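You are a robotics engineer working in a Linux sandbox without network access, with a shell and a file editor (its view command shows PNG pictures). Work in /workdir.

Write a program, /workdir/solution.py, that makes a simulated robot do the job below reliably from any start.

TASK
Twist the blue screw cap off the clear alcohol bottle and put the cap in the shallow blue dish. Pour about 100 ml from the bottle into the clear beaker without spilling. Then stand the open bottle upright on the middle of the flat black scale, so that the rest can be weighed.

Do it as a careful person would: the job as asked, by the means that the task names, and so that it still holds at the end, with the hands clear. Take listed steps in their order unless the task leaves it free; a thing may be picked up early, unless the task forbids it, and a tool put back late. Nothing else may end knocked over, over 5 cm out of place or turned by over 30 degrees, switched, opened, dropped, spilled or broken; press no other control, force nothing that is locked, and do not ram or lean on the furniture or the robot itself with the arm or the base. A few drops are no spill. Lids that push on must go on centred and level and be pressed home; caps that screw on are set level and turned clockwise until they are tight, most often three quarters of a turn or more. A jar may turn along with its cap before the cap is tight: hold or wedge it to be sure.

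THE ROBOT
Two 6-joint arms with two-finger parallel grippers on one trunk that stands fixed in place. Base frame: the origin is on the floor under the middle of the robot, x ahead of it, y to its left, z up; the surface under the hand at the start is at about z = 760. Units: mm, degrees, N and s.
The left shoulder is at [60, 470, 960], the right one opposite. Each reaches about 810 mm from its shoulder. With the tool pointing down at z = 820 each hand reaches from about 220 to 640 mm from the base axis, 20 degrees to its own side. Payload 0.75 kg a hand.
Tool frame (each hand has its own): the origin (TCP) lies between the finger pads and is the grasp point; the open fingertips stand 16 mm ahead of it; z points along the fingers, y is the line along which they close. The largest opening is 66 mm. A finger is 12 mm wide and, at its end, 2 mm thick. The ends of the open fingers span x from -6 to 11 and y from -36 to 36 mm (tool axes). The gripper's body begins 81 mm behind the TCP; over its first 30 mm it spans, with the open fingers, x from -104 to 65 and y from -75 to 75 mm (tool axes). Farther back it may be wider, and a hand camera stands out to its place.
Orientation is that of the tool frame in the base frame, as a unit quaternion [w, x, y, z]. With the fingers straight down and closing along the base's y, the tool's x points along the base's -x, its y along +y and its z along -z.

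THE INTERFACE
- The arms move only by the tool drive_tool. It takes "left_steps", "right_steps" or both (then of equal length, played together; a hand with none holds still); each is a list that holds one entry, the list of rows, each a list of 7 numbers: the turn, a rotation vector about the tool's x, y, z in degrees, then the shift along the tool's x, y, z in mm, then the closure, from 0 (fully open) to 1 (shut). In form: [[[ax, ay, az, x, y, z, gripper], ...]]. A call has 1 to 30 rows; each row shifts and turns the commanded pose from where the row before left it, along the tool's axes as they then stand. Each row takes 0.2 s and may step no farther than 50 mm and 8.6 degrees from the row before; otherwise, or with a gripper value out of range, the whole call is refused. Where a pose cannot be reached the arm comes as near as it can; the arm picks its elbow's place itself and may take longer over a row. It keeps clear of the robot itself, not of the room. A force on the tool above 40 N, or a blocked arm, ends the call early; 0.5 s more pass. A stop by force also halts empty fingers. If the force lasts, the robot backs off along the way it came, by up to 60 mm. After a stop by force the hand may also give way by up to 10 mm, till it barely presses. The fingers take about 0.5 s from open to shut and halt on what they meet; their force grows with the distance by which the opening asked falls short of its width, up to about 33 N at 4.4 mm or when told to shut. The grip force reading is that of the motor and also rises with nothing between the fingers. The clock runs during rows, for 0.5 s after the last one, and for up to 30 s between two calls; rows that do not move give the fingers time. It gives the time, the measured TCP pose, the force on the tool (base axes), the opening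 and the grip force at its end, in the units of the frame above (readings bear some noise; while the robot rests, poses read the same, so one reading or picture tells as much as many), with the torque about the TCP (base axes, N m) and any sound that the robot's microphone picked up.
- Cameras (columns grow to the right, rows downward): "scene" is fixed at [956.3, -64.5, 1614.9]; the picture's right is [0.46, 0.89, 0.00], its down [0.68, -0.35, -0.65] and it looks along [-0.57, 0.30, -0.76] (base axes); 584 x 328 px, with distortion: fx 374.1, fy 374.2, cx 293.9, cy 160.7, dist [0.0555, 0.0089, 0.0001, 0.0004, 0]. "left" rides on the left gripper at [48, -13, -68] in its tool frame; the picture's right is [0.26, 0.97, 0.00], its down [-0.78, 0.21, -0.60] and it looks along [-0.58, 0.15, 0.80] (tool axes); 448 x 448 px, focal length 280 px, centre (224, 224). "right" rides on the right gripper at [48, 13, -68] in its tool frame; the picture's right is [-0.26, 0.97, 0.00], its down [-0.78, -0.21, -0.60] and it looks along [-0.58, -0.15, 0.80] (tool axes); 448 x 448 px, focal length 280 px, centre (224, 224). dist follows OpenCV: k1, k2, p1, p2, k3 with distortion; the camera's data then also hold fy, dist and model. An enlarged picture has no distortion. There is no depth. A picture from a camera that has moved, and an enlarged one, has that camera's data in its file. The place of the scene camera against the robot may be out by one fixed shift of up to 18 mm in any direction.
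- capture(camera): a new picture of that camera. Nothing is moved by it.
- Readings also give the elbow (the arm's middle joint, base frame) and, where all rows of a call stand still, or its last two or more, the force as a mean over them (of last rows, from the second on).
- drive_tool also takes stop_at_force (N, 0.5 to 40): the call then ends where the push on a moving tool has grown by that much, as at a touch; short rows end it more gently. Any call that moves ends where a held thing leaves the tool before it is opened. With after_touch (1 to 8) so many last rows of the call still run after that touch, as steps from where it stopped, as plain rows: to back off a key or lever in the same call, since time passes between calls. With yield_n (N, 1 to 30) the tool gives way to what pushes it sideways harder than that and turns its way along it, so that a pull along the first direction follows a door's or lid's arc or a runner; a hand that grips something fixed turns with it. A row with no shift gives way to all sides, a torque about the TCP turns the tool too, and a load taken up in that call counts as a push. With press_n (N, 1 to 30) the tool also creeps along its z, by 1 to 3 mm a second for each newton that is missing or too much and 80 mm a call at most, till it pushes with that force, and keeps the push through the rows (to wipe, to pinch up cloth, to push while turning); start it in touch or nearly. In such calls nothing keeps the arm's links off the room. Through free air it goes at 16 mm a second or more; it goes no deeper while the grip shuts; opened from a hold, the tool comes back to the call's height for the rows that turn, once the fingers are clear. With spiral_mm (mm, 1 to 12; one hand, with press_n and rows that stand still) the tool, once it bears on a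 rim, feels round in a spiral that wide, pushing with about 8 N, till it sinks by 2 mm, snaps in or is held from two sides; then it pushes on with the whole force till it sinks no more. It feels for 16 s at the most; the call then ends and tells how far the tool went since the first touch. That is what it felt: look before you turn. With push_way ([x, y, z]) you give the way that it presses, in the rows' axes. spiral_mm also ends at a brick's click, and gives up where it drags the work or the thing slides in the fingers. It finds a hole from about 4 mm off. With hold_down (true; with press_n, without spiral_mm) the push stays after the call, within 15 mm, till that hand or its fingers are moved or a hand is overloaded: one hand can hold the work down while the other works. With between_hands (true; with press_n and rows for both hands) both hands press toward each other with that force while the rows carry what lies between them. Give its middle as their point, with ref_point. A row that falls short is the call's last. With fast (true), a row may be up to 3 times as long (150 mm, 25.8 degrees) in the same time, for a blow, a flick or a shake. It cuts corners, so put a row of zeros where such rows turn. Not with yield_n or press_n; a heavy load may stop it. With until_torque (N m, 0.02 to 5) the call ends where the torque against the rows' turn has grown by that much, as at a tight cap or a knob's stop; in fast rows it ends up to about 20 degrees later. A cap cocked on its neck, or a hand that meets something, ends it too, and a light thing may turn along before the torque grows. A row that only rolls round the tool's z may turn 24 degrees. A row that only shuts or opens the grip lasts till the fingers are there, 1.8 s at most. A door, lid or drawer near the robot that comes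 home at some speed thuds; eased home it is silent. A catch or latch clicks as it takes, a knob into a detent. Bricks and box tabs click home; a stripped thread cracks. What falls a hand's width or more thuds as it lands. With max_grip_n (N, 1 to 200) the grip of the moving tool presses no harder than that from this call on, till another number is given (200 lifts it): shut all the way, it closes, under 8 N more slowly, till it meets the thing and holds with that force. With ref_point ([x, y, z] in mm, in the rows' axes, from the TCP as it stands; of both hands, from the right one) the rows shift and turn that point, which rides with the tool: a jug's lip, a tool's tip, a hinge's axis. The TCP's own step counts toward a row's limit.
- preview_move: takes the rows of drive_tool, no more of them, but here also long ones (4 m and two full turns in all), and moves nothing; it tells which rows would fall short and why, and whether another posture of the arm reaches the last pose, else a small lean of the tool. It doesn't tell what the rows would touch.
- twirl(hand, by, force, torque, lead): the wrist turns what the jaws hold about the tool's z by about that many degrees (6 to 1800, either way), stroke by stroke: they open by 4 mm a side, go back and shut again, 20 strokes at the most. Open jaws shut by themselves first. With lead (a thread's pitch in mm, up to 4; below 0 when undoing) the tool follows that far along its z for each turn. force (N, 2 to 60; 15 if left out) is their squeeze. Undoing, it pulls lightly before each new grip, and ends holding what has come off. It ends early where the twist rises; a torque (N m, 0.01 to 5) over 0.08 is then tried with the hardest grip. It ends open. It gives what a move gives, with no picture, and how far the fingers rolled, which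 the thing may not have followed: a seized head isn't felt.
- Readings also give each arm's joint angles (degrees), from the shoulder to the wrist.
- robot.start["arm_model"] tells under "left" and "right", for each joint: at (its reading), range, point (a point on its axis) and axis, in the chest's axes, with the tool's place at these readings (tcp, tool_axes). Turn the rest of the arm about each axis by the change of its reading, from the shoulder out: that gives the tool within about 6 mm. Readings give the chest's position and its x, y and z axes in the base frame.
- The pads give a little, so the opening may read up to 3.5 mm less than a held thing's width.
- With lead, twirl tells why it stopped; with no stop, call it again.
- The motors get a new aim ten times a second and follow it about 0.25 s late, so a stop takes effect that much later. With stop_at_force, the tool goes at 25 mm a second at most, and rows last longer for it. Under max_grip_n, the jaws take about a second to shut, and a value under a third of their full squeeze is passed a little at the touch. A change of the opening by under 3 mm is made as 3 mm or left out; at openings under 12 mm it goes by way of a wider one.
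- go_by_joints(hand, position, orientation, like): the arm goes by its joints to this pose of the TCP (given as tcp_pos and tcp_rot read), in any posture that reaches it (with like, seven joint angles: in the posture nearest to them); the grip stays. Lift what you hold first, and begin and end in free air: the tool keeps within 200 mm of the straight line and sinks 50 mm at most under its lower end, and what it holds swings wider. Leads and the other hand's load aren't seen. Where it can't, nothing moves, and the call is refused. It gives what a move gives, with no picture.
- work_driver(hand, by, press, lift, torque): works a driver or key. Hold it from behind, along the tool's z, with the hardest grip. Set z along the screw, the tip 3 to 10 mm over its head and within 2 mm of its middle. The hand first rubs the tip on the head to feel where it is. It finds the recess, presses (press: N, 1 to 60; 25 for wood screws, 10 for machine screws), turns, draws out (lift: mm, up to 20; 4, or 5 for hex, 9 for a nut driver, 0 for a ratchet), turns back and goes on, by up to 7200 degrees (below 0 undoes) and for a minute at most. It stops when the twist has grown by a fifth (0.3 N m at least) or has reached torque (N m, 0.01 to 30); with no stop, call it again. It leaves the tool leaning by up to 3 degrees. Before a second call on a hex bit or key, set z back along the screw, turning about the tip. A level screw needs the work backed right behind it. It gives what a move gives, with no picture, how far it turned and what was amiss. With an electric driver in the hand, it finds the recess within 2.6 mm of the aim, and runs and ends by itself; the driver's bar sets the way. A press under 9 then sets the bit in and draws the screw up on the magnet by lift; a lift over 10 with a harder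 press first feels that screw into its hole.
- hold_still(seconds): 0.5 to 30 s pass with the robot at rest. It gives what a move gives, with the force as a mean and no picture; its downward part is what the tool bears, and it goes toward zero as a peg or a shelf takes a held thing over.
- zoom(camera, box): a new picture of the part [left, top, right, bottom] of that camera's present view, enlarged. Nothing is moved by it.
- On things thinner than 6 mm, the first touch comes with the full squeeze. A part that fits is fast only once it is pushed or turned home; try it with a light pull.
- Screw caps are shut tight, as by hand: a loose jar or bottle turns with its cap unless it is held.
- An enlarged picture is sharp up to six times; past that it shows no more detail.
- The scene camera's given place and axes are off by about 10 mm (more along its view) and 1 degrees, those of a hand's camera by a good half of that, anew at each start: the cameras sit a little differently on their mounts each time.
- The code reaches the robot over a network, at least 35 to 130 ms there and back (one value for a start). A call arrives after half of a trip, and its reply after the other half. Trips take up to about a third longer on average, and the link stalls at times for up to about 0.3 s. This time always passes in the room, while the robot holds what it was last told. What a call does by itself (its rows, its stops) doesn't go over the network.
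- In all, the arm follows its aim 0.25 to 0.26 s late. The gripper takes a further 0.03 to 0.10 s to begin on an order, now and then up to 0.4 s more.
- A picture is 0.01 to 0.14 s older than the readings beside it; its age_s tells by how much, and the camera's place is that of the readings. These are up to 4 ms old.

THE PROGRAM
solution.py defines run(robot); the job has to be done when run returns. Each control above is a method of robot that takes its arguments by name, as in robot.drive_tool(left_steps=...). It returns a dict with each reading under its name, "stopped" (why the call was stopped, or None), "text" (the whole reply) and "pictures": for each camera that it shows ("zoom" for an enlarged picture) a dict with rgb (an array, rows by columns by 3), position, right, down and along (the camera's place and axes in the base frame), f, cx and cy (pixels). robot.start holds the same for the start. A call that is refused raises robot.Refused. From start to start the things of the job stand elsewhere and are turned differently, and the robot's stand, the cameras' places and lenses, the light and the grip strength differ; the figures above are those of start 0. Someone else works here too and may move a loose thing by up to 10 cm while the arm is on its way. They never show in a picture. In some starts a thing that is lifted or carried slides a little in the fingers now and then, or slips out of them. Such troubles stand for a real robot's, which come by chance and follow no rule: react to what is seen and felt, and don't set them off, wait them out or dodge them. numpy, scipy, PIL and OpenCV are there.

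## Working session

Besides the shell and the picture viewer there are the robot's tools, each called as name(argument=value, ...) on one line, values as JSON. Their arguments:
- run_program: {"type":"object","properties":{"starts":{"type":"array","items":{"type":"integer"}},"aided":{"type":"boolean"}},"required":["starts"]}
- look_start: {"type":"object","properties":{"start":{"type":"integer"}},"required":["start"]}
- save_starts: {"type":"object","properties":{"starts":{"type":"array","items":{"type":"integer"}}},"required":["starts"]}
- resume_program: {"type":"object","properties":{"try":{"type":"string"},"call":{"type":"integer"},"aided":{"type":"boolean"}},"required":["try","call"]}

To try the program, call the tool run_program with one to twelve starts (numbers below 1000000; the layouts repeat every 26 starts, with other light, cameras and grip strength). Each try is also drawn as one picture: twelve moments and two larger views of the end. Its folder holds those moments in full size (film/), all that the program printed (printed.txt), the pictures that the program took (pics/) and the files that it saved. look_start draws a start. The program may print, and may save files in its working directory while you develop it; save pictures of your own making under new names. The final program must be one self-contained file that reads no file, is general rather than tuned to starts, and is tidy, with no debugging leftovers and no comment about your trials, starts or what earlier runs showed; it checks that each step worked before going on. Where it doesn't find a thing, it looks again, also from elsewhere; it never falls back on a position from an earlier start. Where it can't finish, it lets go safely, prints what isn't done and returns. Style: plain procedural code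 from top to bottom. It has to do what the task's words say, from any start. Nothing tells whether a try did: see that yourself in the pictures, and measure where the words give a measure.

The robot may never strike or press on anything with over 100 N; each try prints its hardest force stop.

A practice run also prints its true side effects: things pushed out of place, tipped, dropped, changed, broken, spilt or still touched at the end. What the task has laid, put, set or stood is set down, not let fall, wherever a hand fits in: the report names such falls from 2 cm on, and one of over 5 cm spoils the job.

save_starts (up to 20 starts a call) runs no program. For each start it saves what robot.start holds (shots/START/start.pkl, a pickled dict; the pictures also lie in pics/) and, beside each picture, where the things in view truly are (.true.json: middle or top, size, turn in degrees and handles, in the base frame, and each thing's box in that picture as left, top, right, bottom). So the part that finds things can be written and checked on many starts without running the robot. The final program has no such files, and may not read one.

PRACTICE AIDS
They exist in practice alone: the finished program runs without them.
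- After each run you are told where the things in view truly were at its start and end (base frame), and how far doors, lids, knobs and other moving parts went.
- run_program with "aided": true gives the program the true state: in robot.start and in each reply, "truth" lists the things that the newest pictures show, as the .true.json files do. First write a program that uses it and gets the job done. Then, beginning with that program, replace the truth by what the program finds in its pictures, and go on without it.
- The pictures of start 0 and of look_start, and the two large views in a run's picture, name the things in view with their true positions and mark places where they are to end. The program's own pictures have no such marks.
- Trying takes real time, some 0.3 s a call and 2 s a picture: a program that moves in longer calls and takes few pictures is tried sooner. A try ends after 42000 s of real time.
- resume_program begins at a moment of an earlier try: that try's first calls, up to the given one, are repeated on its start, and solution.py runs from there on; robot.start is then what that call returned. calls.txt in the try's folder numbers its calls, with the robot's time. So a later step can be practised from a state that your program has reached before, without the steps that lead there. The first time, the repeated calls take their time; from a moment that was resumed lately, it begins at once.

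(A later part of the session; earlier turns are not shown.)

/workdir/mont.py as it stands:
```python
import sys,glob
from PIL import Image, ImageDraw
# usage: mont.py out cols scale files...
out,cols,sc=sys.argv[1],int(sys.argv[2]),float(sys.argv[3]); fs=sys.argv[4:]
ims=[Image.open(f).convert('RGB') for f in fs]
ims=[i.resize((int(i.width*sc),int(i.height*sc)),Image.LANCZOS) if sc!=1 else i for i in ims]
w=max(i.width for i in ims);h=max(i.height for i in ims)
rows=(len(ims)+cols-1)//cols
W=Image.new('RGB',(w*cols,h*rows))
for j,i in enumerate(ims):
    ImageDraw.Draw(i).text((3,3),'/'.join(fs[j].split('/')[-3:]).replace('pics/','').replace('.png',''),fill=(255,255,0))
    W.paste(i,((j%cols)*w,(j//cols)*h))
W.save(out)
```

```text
truly, at the start (base frame, mm): alcohol bottle middle [474.0, 195.0, 854.0], turned -67.0 degrees; spare dish top [561.0, 55.0, 764.0], turned 30.0 degrees; lab beaker middle [555.0, -84.0, 807.0], turned 168.0 degrees; bench scale pan top [360.0, -20.0, 778.0], turned -90.0 degrees; lid middle [474.0, 195.0, 943.0], turned -67.0 degrees; count button middle [303.0, 198.0, 810.0], slid to -0.0 (shut 0.0, open 6.0); zero button middle [303.0, 158.0, 808.0], slid to -0.0 (shut 0.0, open 4.0); bench scale tare button middle [256.0, -75.0, 779.0], slid to -0.0 (shut 0.0, open 2.0); test button middle [480.0, 335.0, 828.0], slid to -0.0 (shut 0.0, open 4.0); bench scale middle [342.0, -20.0, 769.0], turned -90.0 degrees; tester hood middle [586.0, 390.0, 862.0], turned to -0.0 degrees (shut 0.0, open 100.0); tester power switch middle [480.0, 450.0, 825.0], turned to 0.0 degrees (shut 0.0, open 24.0); spare blue dish middle [561.0, 55.0, 772.0], turned 30.0 degrees; lens cleaning brush middle [550.0, -175.0, 776.0], turned 2.0 degrees; greased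 lens barrel middle [492.0, -370.0, 872.0], turned -136.0 degrees; greased lens barrel middle [537.0, -360.0, 872.0], turned 154.0 degrees
truly, at the end (base frame, mm): alcohol bottle middle [474.0, 195.0, 854.0], turned -67.0 degrees; spare dish top [561.0, 55.0, 764.0], turned 30.0 degrees; lab beaker middle [555.0, -84.0, 807.0], turned 168.0 degrees; bench scale pan top [360.0, -20.0, 778.0], turned -90.0 degrees; lid middle [474.0, 195.0, 943.0], turned -67.0 degrees; zero button middle [303.0, 158.0, 808.0], slid to -0.0 (shut 0.0, open 4.0); count button middle [303.0, 198.0, 810.0], slid to -0.0 (shut 0.0, open 6.0); bench scale middle [342.0, -20.0, 769.0], turned -90.0 degrees; bench scale tare button middle [256.0, -75.0, 779.0], slid to -0.0 (shut 0.0, open 2.0); spare blue dish middle [561.0, 55.0, 772.0], turned 30.0 degrees; greased lens barrel middle [492.0, -370.0, 872.0], turned -136.0 degrees; top blister tray middle [462.0, -447.0, 862.0], turned -77.0 degrees; greased lens barrel middle [502.0, -414.0, 872.0], turned -128.0 degrees; greased lens barrel middle [537.0, -360.0, 872.0], turned 154.0 degrees; stacked blister tray middle [462.0, -447.0, 842.0], turned -77.0 degrees; greased lens barrel middle [512.0, -458.0, 872.0], turned -8.0 degrees
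truly, parts that move: count button slides from 0 (shut) to 6 (open) mm: -0 at the start, -0 to -0 on the way, -0 at the end; zero button slides from 0 (shut) to 4 (open) mm: -0 at the start, -0 to -0 on the way, -0 at the end; bench scale tare button slides from 0 (shut) to 2 (open) mm: -0 at the start, -0 to -0 on the way, -0 at the end; test button slides from 0 (shut) to 4 (open) mm: -0 at the start, -0 to -0 on the way, -0 at the end; tester hood turns from 0 (shut) to 100 (open) degrees: -0 at the start, -0 to -0 on the way, -0 at the end; tester power switch turns from 0 (shut) to 24 (open) degrees: 0 at the start, 0 to 0 on the way, 0 at the end; alcohol pump slides from 0 (shut) to 13 (open) mm: -0 at the start, -0 to -0 on the way, -0 at the end; grease pump slides from 0 (shut) to 13 (open) mm: -0 at the start, -0 to -0 on the way, -0 at the end

start 60: the program ran to its end; ended at 13 s after 15 calls; force stops 0; side effects: none; picture: runs/019_start60/film.png
truly, at the start (base frame, mm): alcohol bottle middle [509.0, 212.0, 854.0], turned 179.0 degrees; spare dish top [619.0, 120.0, 764.0], turned -90.0 degrees; lab beaker middle [599.0, -18.0, 807.0], turned -90.0 degrees; bench scale pan top [442.0, 30.0, 778.0], turned -90.0 degrees; bench scale tare button middle [338.0, -25.0, 779.0], slid to -0.0 (shut 0.0, open 2.0); lid middle [509.0, 212.0, 943.0], turned 180.0 degrees; count button middle [253.0, 248.0, 810.0], slid to -0.0 (shut 0.0, open 6.0); zero button middle [253.0, 208.0, 808.0], slid to -0.0 (shut 0.0, open 4.0); bench scale middle [424.0, 30.0, 769.0], turned -90.0 degrees; lens cleaning brush middle [500.0, -125.0, 776.0], turned 2.0 degrees; test button middle [430.0, 385.0, 828.0], slid to -0.0 (shut 0.0,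 open 4.0); greased lens barrel middle [442.0, -320.0, 872.0], turned -136.0 degrees; greased lens barrel middle [487.0, -310.0, 872.0], turned 155.0 degrees; tester hood middle [536.0, 440.0, 862.0], turned to -0.0 degrees (shut 0.0, open 100.0); grease pump middle [701.0, 20.0, 938.0], slid to -0.0 (shut 0.0, open 13.0); top blister tray middle [412.0, -396.0, 862.0], turned -77.0 degrees
truly, at the end (base frame, mm): alcohol bottle middle [509.0, 212.0, 854.0], turned 179.0 degrees; lab beaker middle [599.0, -18.0, 807.0], turned -90.0 degrees; bench scale pan top [442.0, 30.0, 778.0], turned -90.0 degrees; lid middle [509.0, 212.0, 943.0], turned 180.0 degrees; test button middle [430.0, 385.0, 828.0], slid to -0.0 (shut 0.0, open 4.0); zero button middle [253.0, 208.0, 808.0], slid to -0.0 (shut 0.0, open 4.0); count button middle [253.0, 248.0, 810.0], slid to -0.0 (shut 0.0, open 6.0); alcohol pump middle [704.0, 180.0, 918.0], slid to -0.0 (shut 0.0, open 13.0); bench scale middle [424.0, 30.0, 769.0], turned -90.0 degrees; tester hood middle [536.0, 440.0, 862.0], turned to -0.0 degrees (shut 0.0, open 100.0); greased lens barrel middle [442.0, -320.0, 872.0], turned -136.0 degrees; top blister tray middle [412.0, -396.0, 862.0], turned -77.0 degrees; greased lens barrel middle [452.0, -364.0, 872.0], turned -128.0 degrees; spare blue dish middle [619.0, 120.0, 772.0], turned -90.0 degrees; greased lens barrel middle [462.0, -408.0, 872.0], turned -8.0 degrees; stacked blister tray middle [412.0, -396.0, 842.0], turned -77.0 degrees
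truly, parts that move: bench scale tare button slides from 0 (shut) to 2 (open) mm: -0 at the start, -0 to -0 on the way, -0 at the end; count button slides from 0 (shut) to 6 (open) mm: -0 at the start, -0 to -0 on the way, -0 at the end; zero button slides from 0 (shut) to 4 (open) mm: -0 at the start, -0 to -0 on the way, -0 at the end; test button slides from 0 (shut) to 4 (open) mm: -0 at the start, -0 to -0 on the way, -0 at the end; tester hood turns from 0 (shut) to 100 (open) degrees: -0 at the start, -0 to -0 on the way, -0 at the end; grease pump slides from 0 (shut) to 13 (open) mm: -0 at the start, -0 to -0 on the way, -0 at the end; tester power switch turns from 0 (shut) to 24 (open) degrees: 0 at the start, 0 to 0 on the way, 0 at the end; alcohol pump slides from 0 (shut) to 13 (open) mm: -0 at the start, -0 to -0 on the way, -0 at the end

start 64: the program crashed; ended at 10 s after 11 calls; force stops 0; side effects: none; picture: runs/019_start64/film.png
truly, at the start (base frame, mm): alcohol bottle middle [405.0, 62.0, 854.0], turned 135.0 degrees; spare dish top [596.0, -80.0, 764.0], turned -90.0 degrees; lab beaker middle [576.0, -218.0, 807.0], turned -90.0 degrees; bench scale pan top [419.0, -170.0, 778.0], turned -90.0 degrees; lid middle [405.0, 62.0, 943.0], turned 135.0 degrees; count button middle [253.0, 48.0, 810.0], slid to -0.0 (shut 0.0, open 6.0); zero button middle [253.0, 8.0, 808.0], slid to -0.0 (shut 0.0, open 4.0); test button middle [430.0, 185.0, 828.0], slid to -0.0 (shut 0.0, open 4.0); tester power switch middle [430.0, 300.0, 825.0], turned to 0.0 degrees (shut 0.0, open 24.0); bench scale tare button middle [315.0, -225.0, 779.0], slid to -0.0 (shut 0.0, open 2.0); tester hood middle [536.0, 240.0, 862.0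], turned to -0.0 degrees (shut 0.0, open 100.0); bench scale middle [401.0, -170.0, 769.0], turned -90.0 degrees; lens cleaning brush middle [500.0, -325.0, 776.0], turned 2.0 degrees; greased lens barrel middle [442.0, -520.0, 872.0], turned -136.0 degrees
truly, at the end (base frame, mm): alcohol bottle middle [405.0, 62.0, 854.0], turned 135.0 degrees; spare dish top [596.0, -80.0, 764.0], turned -90.0 degrees; lab beaker middle [576.0, -218.0, 807.0], turned -90.0 degrees; bench scale pan top [419.0, -170.0, 778.0], turned -90.0 degrees; lid middle [405.0, 62.0, 943.0], turned 135.0 degrees; test button middle [430.0, 185.0, 828.0], slid to -0.0 (shut 0.0, open 4.0); tester power switch middle [430.0, 300.0, 825.0], turned to 0.0 degrees (shut 0.0, open 24.0); tester hood middle [536.0, 240.0, 862.0], turned to -0.0 degrees (shut 0.0, open 100.0); count button middle [253.0, 48.0, 810.0], slid to -0.0 (shut 0.0, open 6.0); greased lens barrel middle [442.0, -520.0, 872.0], turned -136.0 degrees; bench scale tare button middle [315.0, -225.0, 779.0], slid to -0.0 (shut 0.0, open 2.0); greased lens barrel middle [487.0, -510.0, 872.0], turned 155.0 degrees; greased lens barrel middle [452.0, -564.0, 872.0], turned -128.0 degrees; greased lens barrel middle [497.0, -554.0, 872.0], turned -67.0 degrees; top blister tray middle [412.0, -596.0, 862.0], turned -77.0 degrees; bench scale middle [401.0, -170.0, 769.0], turned -90.0 degrees
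truly, parts that move: count button slides from 0 (shut) to 6 (open) mm: -0 at the start, -0 to -0 on the way, -0 at the end; zero button slides from 0 (shut) to 4 (open) mm: -0 at the start, -0 to -0 on the way, -0 at the end; test button slides from 0 (shut) to 4 (open) mm: -0 at the start, -0 to -0 on the way, -0 at the end; tester power switch turns from 0 (shut) to 24 (open) degrees: 0 at the start, 0 to 0 on the way, 0 at the end; bench scale tare button slides from 0 (shut) to 2 (open) mm: -0 at the start, -0 to -0 on the way, -0 at the end; tester hood turns from 0 (shut) to 100 (open) degrees: -0 at the start, -0 to -0 on the way, -0 at the end; alcohol pump slides from 0 (shut) to 13 (open) mm: -0 at the start, -0 to -0 on the way, -0 at the end
Traceback (most recent call last):
  File "solution.py", line 336, in run
    jump('left',P+UP*130,R); p=shot('Wh'); zm('Whz',p,k+UP*50,100)
    ~~~~^^^^^^^^^^^^^^^^^^^
  File "solution.py", line 93, in jump
    S.r=S.robot.go_by_joints(hand=h,position=[float(x) for x in p],orientation=m2q(R),like=[float(x) for x in q])
        ~~~~~~~~~~~~~~~~~~~~^^^^^^^^^^^^^^^^^^^^^^^^^^^^^^^^^^^^^^^^^^^^^^^^^^^^^^^^^^^^^^^^^^^^^^^^^^^^^^^^^^^^^
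Refused: it found no way there; nothing moved

start 65: the program crashed; ended at 10 s after 11 calls; force stops 0; side effects: none; picture: runs/019_start65/film.png
truly, at the start (base frame, mm): alcohol bottle middle [493.0, 85.0, 854.0], turned -166.0 degrees; spare dish top [561.0, -49.0, 764.0], turned -90.0 degrees; lab beaker middle [581.0, -183.0, 807.0], turned -159.0 degrees; bench scale pan top [353.0, -120.0, 778.0], turned -90.0 degrees; lid middle [493.0, 85.0, 943.0], turned -166.0 degrees; count button middle [303.0, 98.0, 810.0], slid to -0.0 (shut 0.0, open 6.0); zero button middle [303.0, 58.0, 808.0], slid to -0.0 (shut 0.0, open 4.0); test button middle [480.0, 235.0, 828.0], slid to -0.0 (shut 0.0, open 4.0); bench scale tare button middle [249.0, -175.0, 779.0], slid to -0.0 (shut 0.0, open 2.0); bench scale middle [335.0, -120.0, 769.0], turned -90.0 degrees; tester power switch middle [480.0, 350.0, 825.0], turned to 0.0 degrees (shut 0.0, open 24.0); tester hood middle [586.0, 290.0, 862.0], turned to -0.0 degrees (shut 0.0, open 100.0); spare blue dish middle [561.0, -49.0, 772.0], turned -90.0 degrees
truly, at the end (base frame, mm): alcohol bottle middle [493.0, 85.0, 854.0], turned -166.0 degrees; spare dish top [561.0, -49.0, 764.0], turned -90.0 degrees; lab beaker middle [581.0, -183.0, 807.0], turned -159.0 degrees; bench scale pan top [353.0, -120.0, 778.0], turned -90.0 degrees; lid middle [493.0, 85.0, 943.0], turned -166.0 degrees; count button middle [303.0, 98.0, 810.0], slid to -0.0 (shut 0.0, open 6.0); test button middle [480.0, 235.0, 828.0], slid to -0.0 (shut 0.0, open 4.0); greased lens barrel middle [492.0, -470.0, 872.0], turned -136.0 degrees; tester power switch middle [480.0, 350.0, 825.0], turned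 to 0.0 degrees (shut 0.0, open 24.0); greased lens barrel middle [537.0, -460.0, 872.0], turned 154.0 degrees; greased lens barrel middle [502.0, -514.0, 872.0], turned -128.0 degrees; top blister tray middle [462.0, -547.0, 862.0], turned -77.0 degrees; tester hood middle [586.0, 290.0, 862.0], turned to -0.0 degrees (shut 0.0, open 100.0); stacked blister tray middle [462.0, -547.0, 842.0], turned -77.0 degrees; bench scale tare button middle [249.0, -175.0, 779.0], slid to -0.0 (shut 0.0, open 2.0); bench scale middle [335.0, -120.0, 769.0], turned -90.0 degrees
truly, parts that move: count button slides from 0 (shut) to 6 (open) mm: -0 at the start, -0 to -0 on the way, -0 at the end; zero button slides from 0 (shut) to 4 (open) mm: -0 at the start, -0 to -0 on the way, -0 at the end; test button slides from 0 (shut) to 4 (open) mm: -0 at the start, -0 to -0 on the way, -0 at the end; bench scale tare button slides from 0 (shut) to 2 (open) mm: -0 at the start, -0 to -0 on the way, -0 at the end; tester power switch turns from 0 (shut) to 24 (open) degrees: 0 at the start, 0 to 0 on the way, 0 at the end; tester hood turns from 0 (shut) to 100 (open) degrees: -0 at the start, -0 to -0 on the way, -0 at the end; alcohol pump slides from 0 (shut) to 13 (open) mm: -0 at the start, -0 to -0 on the way, -0 at the end
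Traceback (most recent call last):
  File "solution.py", line 336, in run
    jump('left',P+UP*130,R); p=shot('Wh'); zm('Whz',p,k+UP*50,100)
    ~~~~^^^^^^^^^^^^^^^^^^^
  File "solution.py", line 93, in jump
    S.r=S.robot.go_by_joints(hand=h,position=[float(x) for x in p],orientation=m2q(R),like=[float(x) for x in q])
        ~~~~~~~~~~~~~~~~~~~~^^^^^^^^^^^^^^^^^^^^^^^^^^^^^^^^^^^^^^^^^^^^^^^^^^^^^^^^^^^^^^^^^^^^^^^^^^^^^^^^^^^^^
Refused: it found no way there; nothing moved

start 66: the program ran to its end; ended at 18 s after 19 calls; force stops 0; side effects: none; picture: runs/019_start66/film.png
truly, at the start (base frame, mm): alcohol bottle middle [322.0, 240.0, 854.0], turned -8.0 degrees; spare dish top [520.0, 103.0, 764.0], turned -90.0 degrees; lab beaker middle [527.0, -71.0, 807.0], turned 5.0 degrees; bench scale pan top [343.0, 13.0, 778.0], turned -90.0 degrees; lid middle [322.0, 240.0, 943.0], turned -8.0 degrees; bench scale tare button middle [239.0, -42.0, 779.0], slid to -0.0 (shut 0.0, open 2.0); bench scale middle [325.0, 13.0, 769.0], turned -90.0 degrees; zero button middle [253.0, 158.0, 808.0], slid to -0.0 (shut 0.0, open 4.0); count button middle [253.0, 198.0, 810.0], slid to -0.0 (shut 0.0, open 6.0); test button middle [430.0, 335.0, 828.0], slid to -0.0 (shut 0.0, open 4.0); tester power switch middle [430.0, 450.0, 825.0], turned to 0.0 degrees (shut 0.0, open 24.0); tester hood middle [536.0, 390.0, 862.0], turned to -0.0 degrees (shut 0.0, open 100.0); spare blue dish middle [520.0, 103.0, 772.0], turned -90.0 degrees; lens cleaning brush middle [500.0, -175.0, 776.0], turned 2.0 degrees; grease pump middle [701.0, -30.0, 938.0], slid to -0.0 (shut 0.0, open 13.0); greased lens barrel middle [442.0, -370.0, 872.0],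 turned -136.0 degrees
truly, at the end (base frame, mm): alcohol bottle middle [322.0, 240.0, 854.0], turned -8.0 degrees; spare dish top [520.0, 103.0, 764.0], turned -90.0 degrees; lab beaker middle [527.0, -71.0, 807.0], turned 5.0 degrees; bench scale pan top [343.0, 13.0, 778.0], turned -90.0 degrees; lid middle [322.0, 240.0, 943.0], turned -8.0 degrees; count button middle [253.0, 198.0, 810.0], slid to -0.0 (shut 0.0, open 6.0); zero button middle [253.0, 158.0, 808.0], slid to -0.0 (shut 0.0, open 4.0); test button middle [430.0, 335.0, 828.0], slid to -0.0 (shut 0.0, open 4.0); bench scale middle [325.0, 13.0, 769.0], turned -90.0 degrees; spare blue dish middle [520.0, 103.0, 772.0], turned -90.0 degrees; greased lens barrel middle [442.0, -370.0, 872.0], turned -136.0 degrees; tester hood middle [536.0, 390.0, 862.0], turned to -0.0 degrees (shut 0.0, open 100.0); bench scale tare button middle [239.0, -42.0, 779.0], slid to -0.0 (shut 0.0, open 2.0); greased lens barrel middle [452.0, -414.0, 872.0], turned -128.0 degrees; tester power switch middle [430.0, 450.0, 825.0], turned to 0.0 degrees (shut 0.0, open 24.0); top blister tray middle [412.0, -446.0, 862.0], turned -77.0 degrees
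truly, parts that move: bench scale tare button slides from 0 (shut) to 2 (open) mm: -0 at the start, -0 to -0 on the way, -0 at the end; zero button slides from 0 (shut) to 4 (open) mm: -0 at the start, -0 to -0 on the way, -0 at the end; count button slides from 0 (shut) to 6 (open) mm: -0 at the start, -0 to -0 on the way, -0 at the end; test button slides from 0 (shut) to 4 (open) mm: -0 at the start, -0 to -0 on the way, -0 at the end; tester power switch turns from 0 (shut) to 24 (open) degrees: 0 at the start, 0 to 0 on the way, 0 at the end; tester hood turns from 0 (shut) to 100 (open) degrees: -0 at the start, -0 to -0 on the way, -0 at the end; grease pump slides from 0 (shut) to 13 (open) mm: -0 at the start, -0 to -0 on the way, -0 at the end; alcohol pump slides from 0 (shut) to 13 (open) mm: -0 at the start, -0 to -0 on the way, -0 at the end

start 69: the program ran to its end; ended at 13 s after 15 calls; force stops 0; side effects: none; picture: runs/019_start69/film.png
truly, at the start (base frame, mm): alcohol bottle middle [335.0, 106.0, 854.0], turned 125.0 degrees; spare dish top [514.0, 113.0, 764.0], turned 135.0 degrees; lab beaker middle [529.0, -118.0, 807.0], turned -90.0 degrees; bench scale pan top [372.0, -70.0, 778.0], turned -90.0 degrees; lid middle [335.0, 106.0, 943.0], turned 125.0 degrees; count button middle [253.0, 148.0, 810.0], slid to -0.0 (shut 0.0, open 6.0); zero button middle [253.0, 108.0, 808.0], slid to -0.0 (shut 0.0, open 4.0); test button middle [430.0, 285.0, 828.0], slid to -0.0 (shut 0.0, open 4.0); bench scale tare button middle [268.0, -125.0, 779.0], slid to -0.0 (shut 0.0, open 2.0); bench scale middle [354.0, -70.0, 769.0], turned -90.0 degrees; tester hood middle [536.0, 340.0, 862.0], turned to -0.0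 degrees (shut 0.0, open 100.0); spare blue dish middle [514.0, 113.0, 772.0], turned 135.0 degrees; tester power switch middle [430.0, 400.0, 825.0], turned to 0.0 degrees (shut 0.0, open 24.0); alcohol pump middle [704.0, 80.0, 918.0], slid to -0.0 (shut 0.0, open 13.0); lens cleaning brush middle [500.0, -225.0, 776.0], turned 2.0 degrees
truly, at the end (base frame, mm): alcohol bottle middle [335.0, 106.0, 854.0], turned 125.0 degrees; spare dish top [514.0, 113.0, 764.0], turned 135.0 degrees; lab beaker middle [529.0, -118.0, 807.0], turned -90.0 degrees; bench scale pan top [372.0, -70.0, 778.0], turned -90.0 degrees; lid middle [335.0, 106.0, 943.0], turned 125.0 degrees; zero button middle [253.0, 108.0, 808.0], slid to -0.0 (shut 0.0, open 4.0); test button middle [430.0, 285.0, 828.0], slid to -0.0 (shut 0.0, open 4.0); spare blue dish middle [514.0, 113.0, 772.0], turned 135.0 degrees; bench scale middle [354.0, -70.0, 769.0], turned -90.0 degrees; greased lens barrel middle [442.0, -420.0, 872.0], turned -136.0 degrees; bench scale tare button middle [268.0, -125.0, 779.0], slid to -0.0 (shut 0.0, open 2.0); tester hood middle [536.0, 340.0, 862.0], turned to -0.0 degrees (shut 0.0, open 100.0); greased lens barrel middle [452.0, -464.0, 872.0], turned -128.0 degrees; greased lens barrel middle [487.0, -410.0, 872.0], turned 155.0 degrees; top blister tray middle [412.0, -496.0, 862.0], turned -77.0 degrees; alcohol pump middle [704.0, 80.0, 918.0], slid to -0.0 (shut 0.0, open 13.0)
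truly, parts that move: count button slides from 0 (shut) to 6 (open) mm: -0 at the start, -0 to -0 on the way, -0 at the end; zero button slides from 0 (shut) to 4 (open) mm: -0 at the start, -0 to -0 on the way, -0 at the end; test button slides from 0 (shut) to 4 (open) mm: -0 at the start, -0 to -0 on the way, -0 at the end; bench scale tare button slides from 0 (shut) to 2 (open) mm: -0 at the start, -0 to -0 on the way, -0 at the end; tester hood turns from 0 (shut) to 100 (open) degrees: -0 at the start, -0 to -0 on the way, -0 at the end; tester power switch turns from 0 (shut) to 24 (open) degrees: 0 at the start, 0 to 0 on the way, 0 at the end; alcohol pump slides from 0 (shut) to 13 (open) mm: -0 at the start, -0 to -0 on the way, -0 at the end; grease pump slides from 0 (shut) to 13 (open) mm: -0 at the start, -0 to -0 on the way, -0 at the end

start 71: the program crashed; ended at 10 s after 11 calls; force stops 0; side effects: none; picture: runs/019_start71/film.png
truly, at the start (base frame, mm): alcohol bottle middle [402.0, 31.0, 854.0], turned 41.0 degrees; spare dish top [616.0, -80.0, 764.0], turned -90.0 degrees; lab beaker middle [596.0, -218.0, 807.0], turned -90.0 degrees; bench scale pan top [439.0, -170.0, 778.0], turned -90.0 degrees; lid middle [402.0, 31.0, 943.0], turned 41.0 degrees; count button middle [253.0, 48.0, 810.0], slid to -0.0 (shut 0.0, open 6.0); zero button middle [253.0, 8.0, 808.0], slid to -0.0 (shut 0.0, open 4.0); test button middle [430.0, 185.0, 828.0], slid to -0.0 (shut 0.0, open 4.0); bench scale tare button middle [335.0, -225.0, 779.0], slid to -0.0 (shut 0.0, open 2.0); bench scale middle [421.0, -170.0, 769.0], turned -90.0 degrees; tester hood middle [536.0, 240.0, 862.0], turned to -0.0 degrees (shut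 0.0, open 100.0); lens cleaning brush middle [500.0, -325.0, 776.0], turned 2.0 degrees; greased lens barrel middle [442.0, -520.0, 872.0], turned -136.0 degrees; greased lens barrel middle [487.0, -510.0, 872.0], turned 154.0 degrees; grease pump middle [701.0, -180.0, 938.0], slid to -0.0 (shut 0.0, open 13.0); greased lens barrel middle [452.0, -564.0, 872.0], turned -128.0 degrees
truly, at the end (base frame, mm): alcohol bottle middle [402.0, 31.0, 854.0], turned 41.0 degrees; spare dish top [616.0, -80.0, 764.0], turned -90.0 degrees; lab beaker middle [596.0, -218.0, 807.0], turned -90.0 degrees; bench scale pan top [439.0, -170.0, 778.0], turned -90.0 degrees; lid middle [402.0, 31.0, 943.0], turned 41.0 degrees; test button middle [430.0, 185.0, 828.0], slid to -0.0 (shut 0.0, open 4.0); tester power switch middle [430.0, 300.0, 825.0], turned to 0.0 degrees (shut 0.0, open 24.0); tester hood middle [536.0, 240.0, 862.0], turned to -0.0 degrees (shut 0.0, open 100.0); count button middle [253.0, 48.0, 810.0], slid to -0.0 (shut 0.0, open 6.0); greased lens barrel middle [442.0, -520.0, 872.0], turned -136.0 degrees; zero button middle [253.0, 8.0, 808.0], slid to -0.0 (shut 0.0, open 4.0); bench scale tare button middle [335.0, -225.0, 779.0], slid to -0.0 (shut 0.0, open 2.0); greased lens barrel middle [487.0, -510.0, 872.0], turned 154.0 degrees; greased lens barrel middle [452.0, -564.0, 872.0], turned -128.0 degrees; greased lens barrel middle [497.0, -554.0, 872.0], turned -67.0 degrees; top blister tray middle [412.0, -597.0, 862.0], turned -77.0 degrees
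truly, parts that move: count button slides from 0 (shut) to 6 (open) mm: -0 at the start, -0 to -0 on the way, -0 at the end; zero button slides from 0 (shut) to 4 (open) mm: -0 at the start, -0 to -0 on the way, -0 at the end; test button slides from 0 (shut) to 4 (open) mm: -0 at the start, -0 to -0 on the way, -0 at the end; bench scale tare button slides from 0 (shut) to 2 (open) mm: -0 at the start, -0 to -0 on the way, -0 at the end; tester hood turns from 0 (shut) to 100 (open) degrees: -0 at the start, -0 to -0 on the way, -0 at the end; grease pump slides from 0 (shut) to 13 (open) mm: -0 at the start, -0 to -0 on the way, -0 at the end; alcohol pump slides from 0 (shut) to 13 (open) mm: -0 at the start, -0 to -0 on the way, -0 at the end; tester power switch turns from 0 (shut) to 24 (open) degrees: 0 at the start, 0 to 0 on the way, 0 at the end
Traceback (most recent call last):
  File "solution.py", line 336, in run
    jump('left',P+UP*130,R); p=shot('Wh'); zm('Whz',p,k+UP*50,100)
    ~~~~^^^^^^^^^^^^^^^^^^^
  File "solution.py", line 93, in jump
    S.r=S.robot.go_by_joints(hand=h,position=[float(x) for x in p],orientation=m2q(R),like=[float(x) for x in q])
        ~~~~~~~~~~~~~~~~~~~~^^^^^^^^^^^^^^^^^^^^^^^^^^^^^^^^^^^^^^^^^^^^^^^^^^^^^^^^^^^^^^^^^^^^^^^^^^^^^^^^^^^^^
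Refused: it found no way there; nothing moved

start 72: the program ran to its end; ended at 13 s after 15 calls; force stops 0; side effects: none; picture: runs/019_start72/film.png
truly, at the start (base frame, mm): alcohol bottle middle [332.0, 96.0, 854.0], turned -71.0 degrees; spare dish top [522.0, 48.0, 764.0], turned 49.0 degrees; lab beaker middle [512.0, -98.0, 807.0], turned -100.0 degrees; bench scale pan top [310.0, -70.0, 778.0], turned -90.0 degrees; lid middle [332.0, 96.0, 943.0], turned -71.0 degrees; greased lens barrel middle [452.0, -464.0, 872.0], turned -128.0 degrees; greased lens barrel middle [442.0, -420.0, 872.0], turned -136.0 degrees; top blister tray middle [412.0, -496.0, 862.0], turned -77.0 degrees; greased lens barrel middle [462.0, -508.0, 872.0], turned -8.0 degrees; greased lens barrel middle [497.0, -454.0, 872.0], turned -67.0 degrees; greased lens barrel middle [487.0, -410.0, 872.0], turned 155.0 degrees; greased lens barrel middle [472.0, -552.0, 872.0], turned -137.0 degrees; greased lens barrel middle [507.0, -498.0, 872.0], turned -133.0 degrees; greased lens barrel middle [517.0, -542.0, 872.0], turned 8.0 degrees; count button middle [253.0, 148.0, 810.0], slid to -0.0 (shut 0.0, open 6.0); zero button middle [253.0, 108.0, 808.0], slid to -0.0 (shut 0.0, open 4.0)
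truly, at the end (base frame, mm): alcohol bottle middle [332.0, 96.0, 854.0], turned -71.0 degrees; spare dish top [522.0, 48.0, 764.0], turned 49.0 degrees; lab beaker middle [512.0, -98.0, 807.0], turned -100.0 degrees; bench scale pan top [310.0, -70.0, 778.0], turned -90.0 degrees; lid middle [332.0, 96.0, 943.0], turned -71.0 degrees; zero button middle [253.0, 108.0, 808.0], slid to -0.0 (shut 0.0, open 4.0); count button middle [253.0, 148.0, 810.0], slid to -0.0 (shut 0.0, open 6.0); test button middle [430.0, 285.0, 828.0], slid to -0.0 (shut 0.0, open 4.0); bench scale middle [292.0, -70.0, 769.0], turned -90.0 degrees; greased lens barrel middle [442.0, -420.0, 872.0], turned -136.0 degrees; spare blue dish middle [522.0, 48.0, 772.0], turned 49.0 degrees; bench scale tare button middle [206.0, -125.0, 779.0], slid to -0.0 (shut 0.0, open 2.0); greased lens barrel middle [487.0, -410.0, 872.0], turned 155.0 degrees; greased lens barrel middle [452.0, -464.0, 872.0], turned -128.0 degrees; top blister tray middle [412.0, -496.0, 862.0], turned -77.0 degrees; greased lens barrel middle [497.0, -454.0, 872.0], turned -67.0 degrees
truly, parts that move: count button slides from 0 (shut) to 6 (open) mm: -0 at the start, -0 to -0 on the way, -0 at the end; zero button slides from 0 (shut) to 4 (open) mm: -0 at the start, -0 to -0 on the way, -0 at the end; test button slides from 0 (shut) to 4 (open) mm: -0 at the start, -0 to -0 on the way, -0 at the end; tester hood turns from 0 (shut) to 100 (open) degrees: -0 at the start, -0 to -0 on the way, -0 at the end; tester power switch turns from 0 (shut) to 24 (open) degrees: 0 at the start, 0 to 0 on the way, 0 at the end; bench scale tare button slides from 0 (shut) to 2 (open) mm: -0 at the start, -0 to -0 on the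 way, -0 at the end; alcohol pump slides from 0 (shut) to 13 (open) mm: -0 at the start, -0 to -0 on the way, -0 at the end; grease pump slides from 0 (shut) to 13 (open) mm: -0 at the start, -0 to -0 on the way, -0 at the end

start 75: the program ran to its end; ended at 13 s after 15 calls; force stops 0; side effects: none; picture: runs/019_start75/film.png
truly, at the start (base frame, mm): alcohol bottle middle [403.0, 154.0, 854.0], turned -6.0 degrees; spare dish top [535.0, 70.0, 764.0], turned 115.0 degrees; lab beaker middle [504.0, -140.0, 807.0], turned 95.0 degrees; bench scale pan top [319.0, -70.0, 778.0], turned -90.0 degrees; lid middle [403.0, 154.0, 943.0], turned -6.0 degrees; test button middle [430.0, 285.0, 828.0], slid to -0.0 (shut 0.0, open 4.0); count button middle [253.0, 148.0, 810.0], slid to -0.0 (shut 0.0, open 6.0); bench scale middle [301.0, -70.0, 769.0], turned -90.0 degrees; bench scale tare button middle [215.0, -125.0, 779.0], slid to -0.0 (shut 0.0, open 2.0); tester hood middle [536.0, 340.0, 862.0], turned to -0.0 degrees (shut 0.0, open 100.0); tester power switch middle [430.0, 400.0, 825.0], turned to 0.0 degrees (shut 0.0, open 24.0); zero button middle [253.0, 108.0, 808.0], slid to -0.0 (shut 0.0, open 4.0); lens cleaning brush middle [500.0, -225.0, 776.0], turned 2.0 degrees; spare blue dish middle [535.0, 70.0, 772.0], turned 115.0 degrees; greased lens barrel middle [442.0, -420.0, 872.0], turned -136.0 degrees; alcohol pump middle [704.0, 80.0, 918.0], slid to -0.0 (shut 0.0, open 13.0)
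truly, at the end (base frame, mm): alcohol bottle middle [403.0, 154.0, 854.0], turned -6.0 degrees; spare dish top [535.0, 70.0, 764.0], turned 115.0 degrees; lab beaker middle [504.0, -140.0, 807.0], turned 95.0 degrees; bench scale pan top [319.0, -70.0, 778.0], turned -90.0 degrees; lid middle [403.0, 154.0, 943.0], turned -6.0 degrees; zero button middle [253.0, 108.0, 808.0], slid to -0.0 (shut 0.0, open 4.0); count button middle [253.0, 148.0, 810.0], slid to -0.0 (shut 0.0, open 6.0); test button middle [430.0, 285.0, 828.0], slid to -0.0 (shut 0.0, open 4.0); bench scale middle [301.0, -70.0, 769.0], turned -90.0 degrees; greased lens barrel middle [442.0, -420.0, 872.0], turned -136.0 degrees; spare blue dish middle [535.0, 70.0, 772.0], turned 115.0 degrees; greased lens barrel middle [452.0, -464.0, 872.0], turned -128.0 degrees; greased lens barrel middle [487.0, -410.0, 872.0], turned 154.0 degrees; bench scale tare button middle [215.0, -125.0, 779.0], slid to -0.0 (shut 0.0, open 2.0); top blister tray middle [412.0, -497.0, 862.0], turned -77.0 degrees; greased lens barrel middle [497.0, -454.0, 872.0], turned -67.0 degrees
truly, parts that move: test button slides from 0 (shut) to 4 (open) mm: -0 at the start, -0 to -0 on the way, -0 at the end; count button slides from 0 (shut) to 6 (open) mm: -0 at the start, -0 to -0 on the way, -0 at the end; bench scale tare button slides from 0 (shut) to 2 (open) mm: -0 at the start, -0 to -0 on the way, -0 at the end; tester hood turns from 0 (shut) to 100 (open) degrees: -0 at the start, -0 to -0 on the way, -0 at the end; tester power switch turns from 0 (shut) to 24 (open) degrees: 0 at the start, 0 to 0 on the way, 0 at the end; zero button slides from 0 (shut) to 4 (open) mm: -0 at the start, -0 to -0 on the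 way, -0 at the end; alcohol pump slides from 0 (shut) to 13 (open) mm: -0 at the start, -0 to -0 on the way, -0 at the end; grease pump slides from 0 (shut) to 13 (open) mm: -0 at the start, -0 to -0 on the way, -0 at the end
```

```bash
cd /workdir; ls runs/*/data.pkl
```

```text
runs/019_start52/data.pkl
runs/019_start56/data.pkl
runs/019_start58/data.pkl
runs/019_start60/data.pkl
runs/019_start66/data.pkl
runs/019_start69/data.pkl
runs/019_start72/data.pkl
runs/019_start75/data.pkl
```

```bash
cd /workdir; ls runs/019_start66/pics/*.png | xargs -n1 basename | tr '\n' ' '; python3 mont.py /tmp/m.png 4 0.85 $(ls runs/019_start66/pics/*.png | tail -n +4) runs/019_start71/pics/00[5-9]*.png
```

```text
000_left.png 000_right.png 000_scene.png 002_right.png 004_left.png 007_left.png 008_zoom.png 011_left.png 012_zoom.png 014_left.png 015_zoom.png 017_left.png 018_zoom.png 022_left.png 
```

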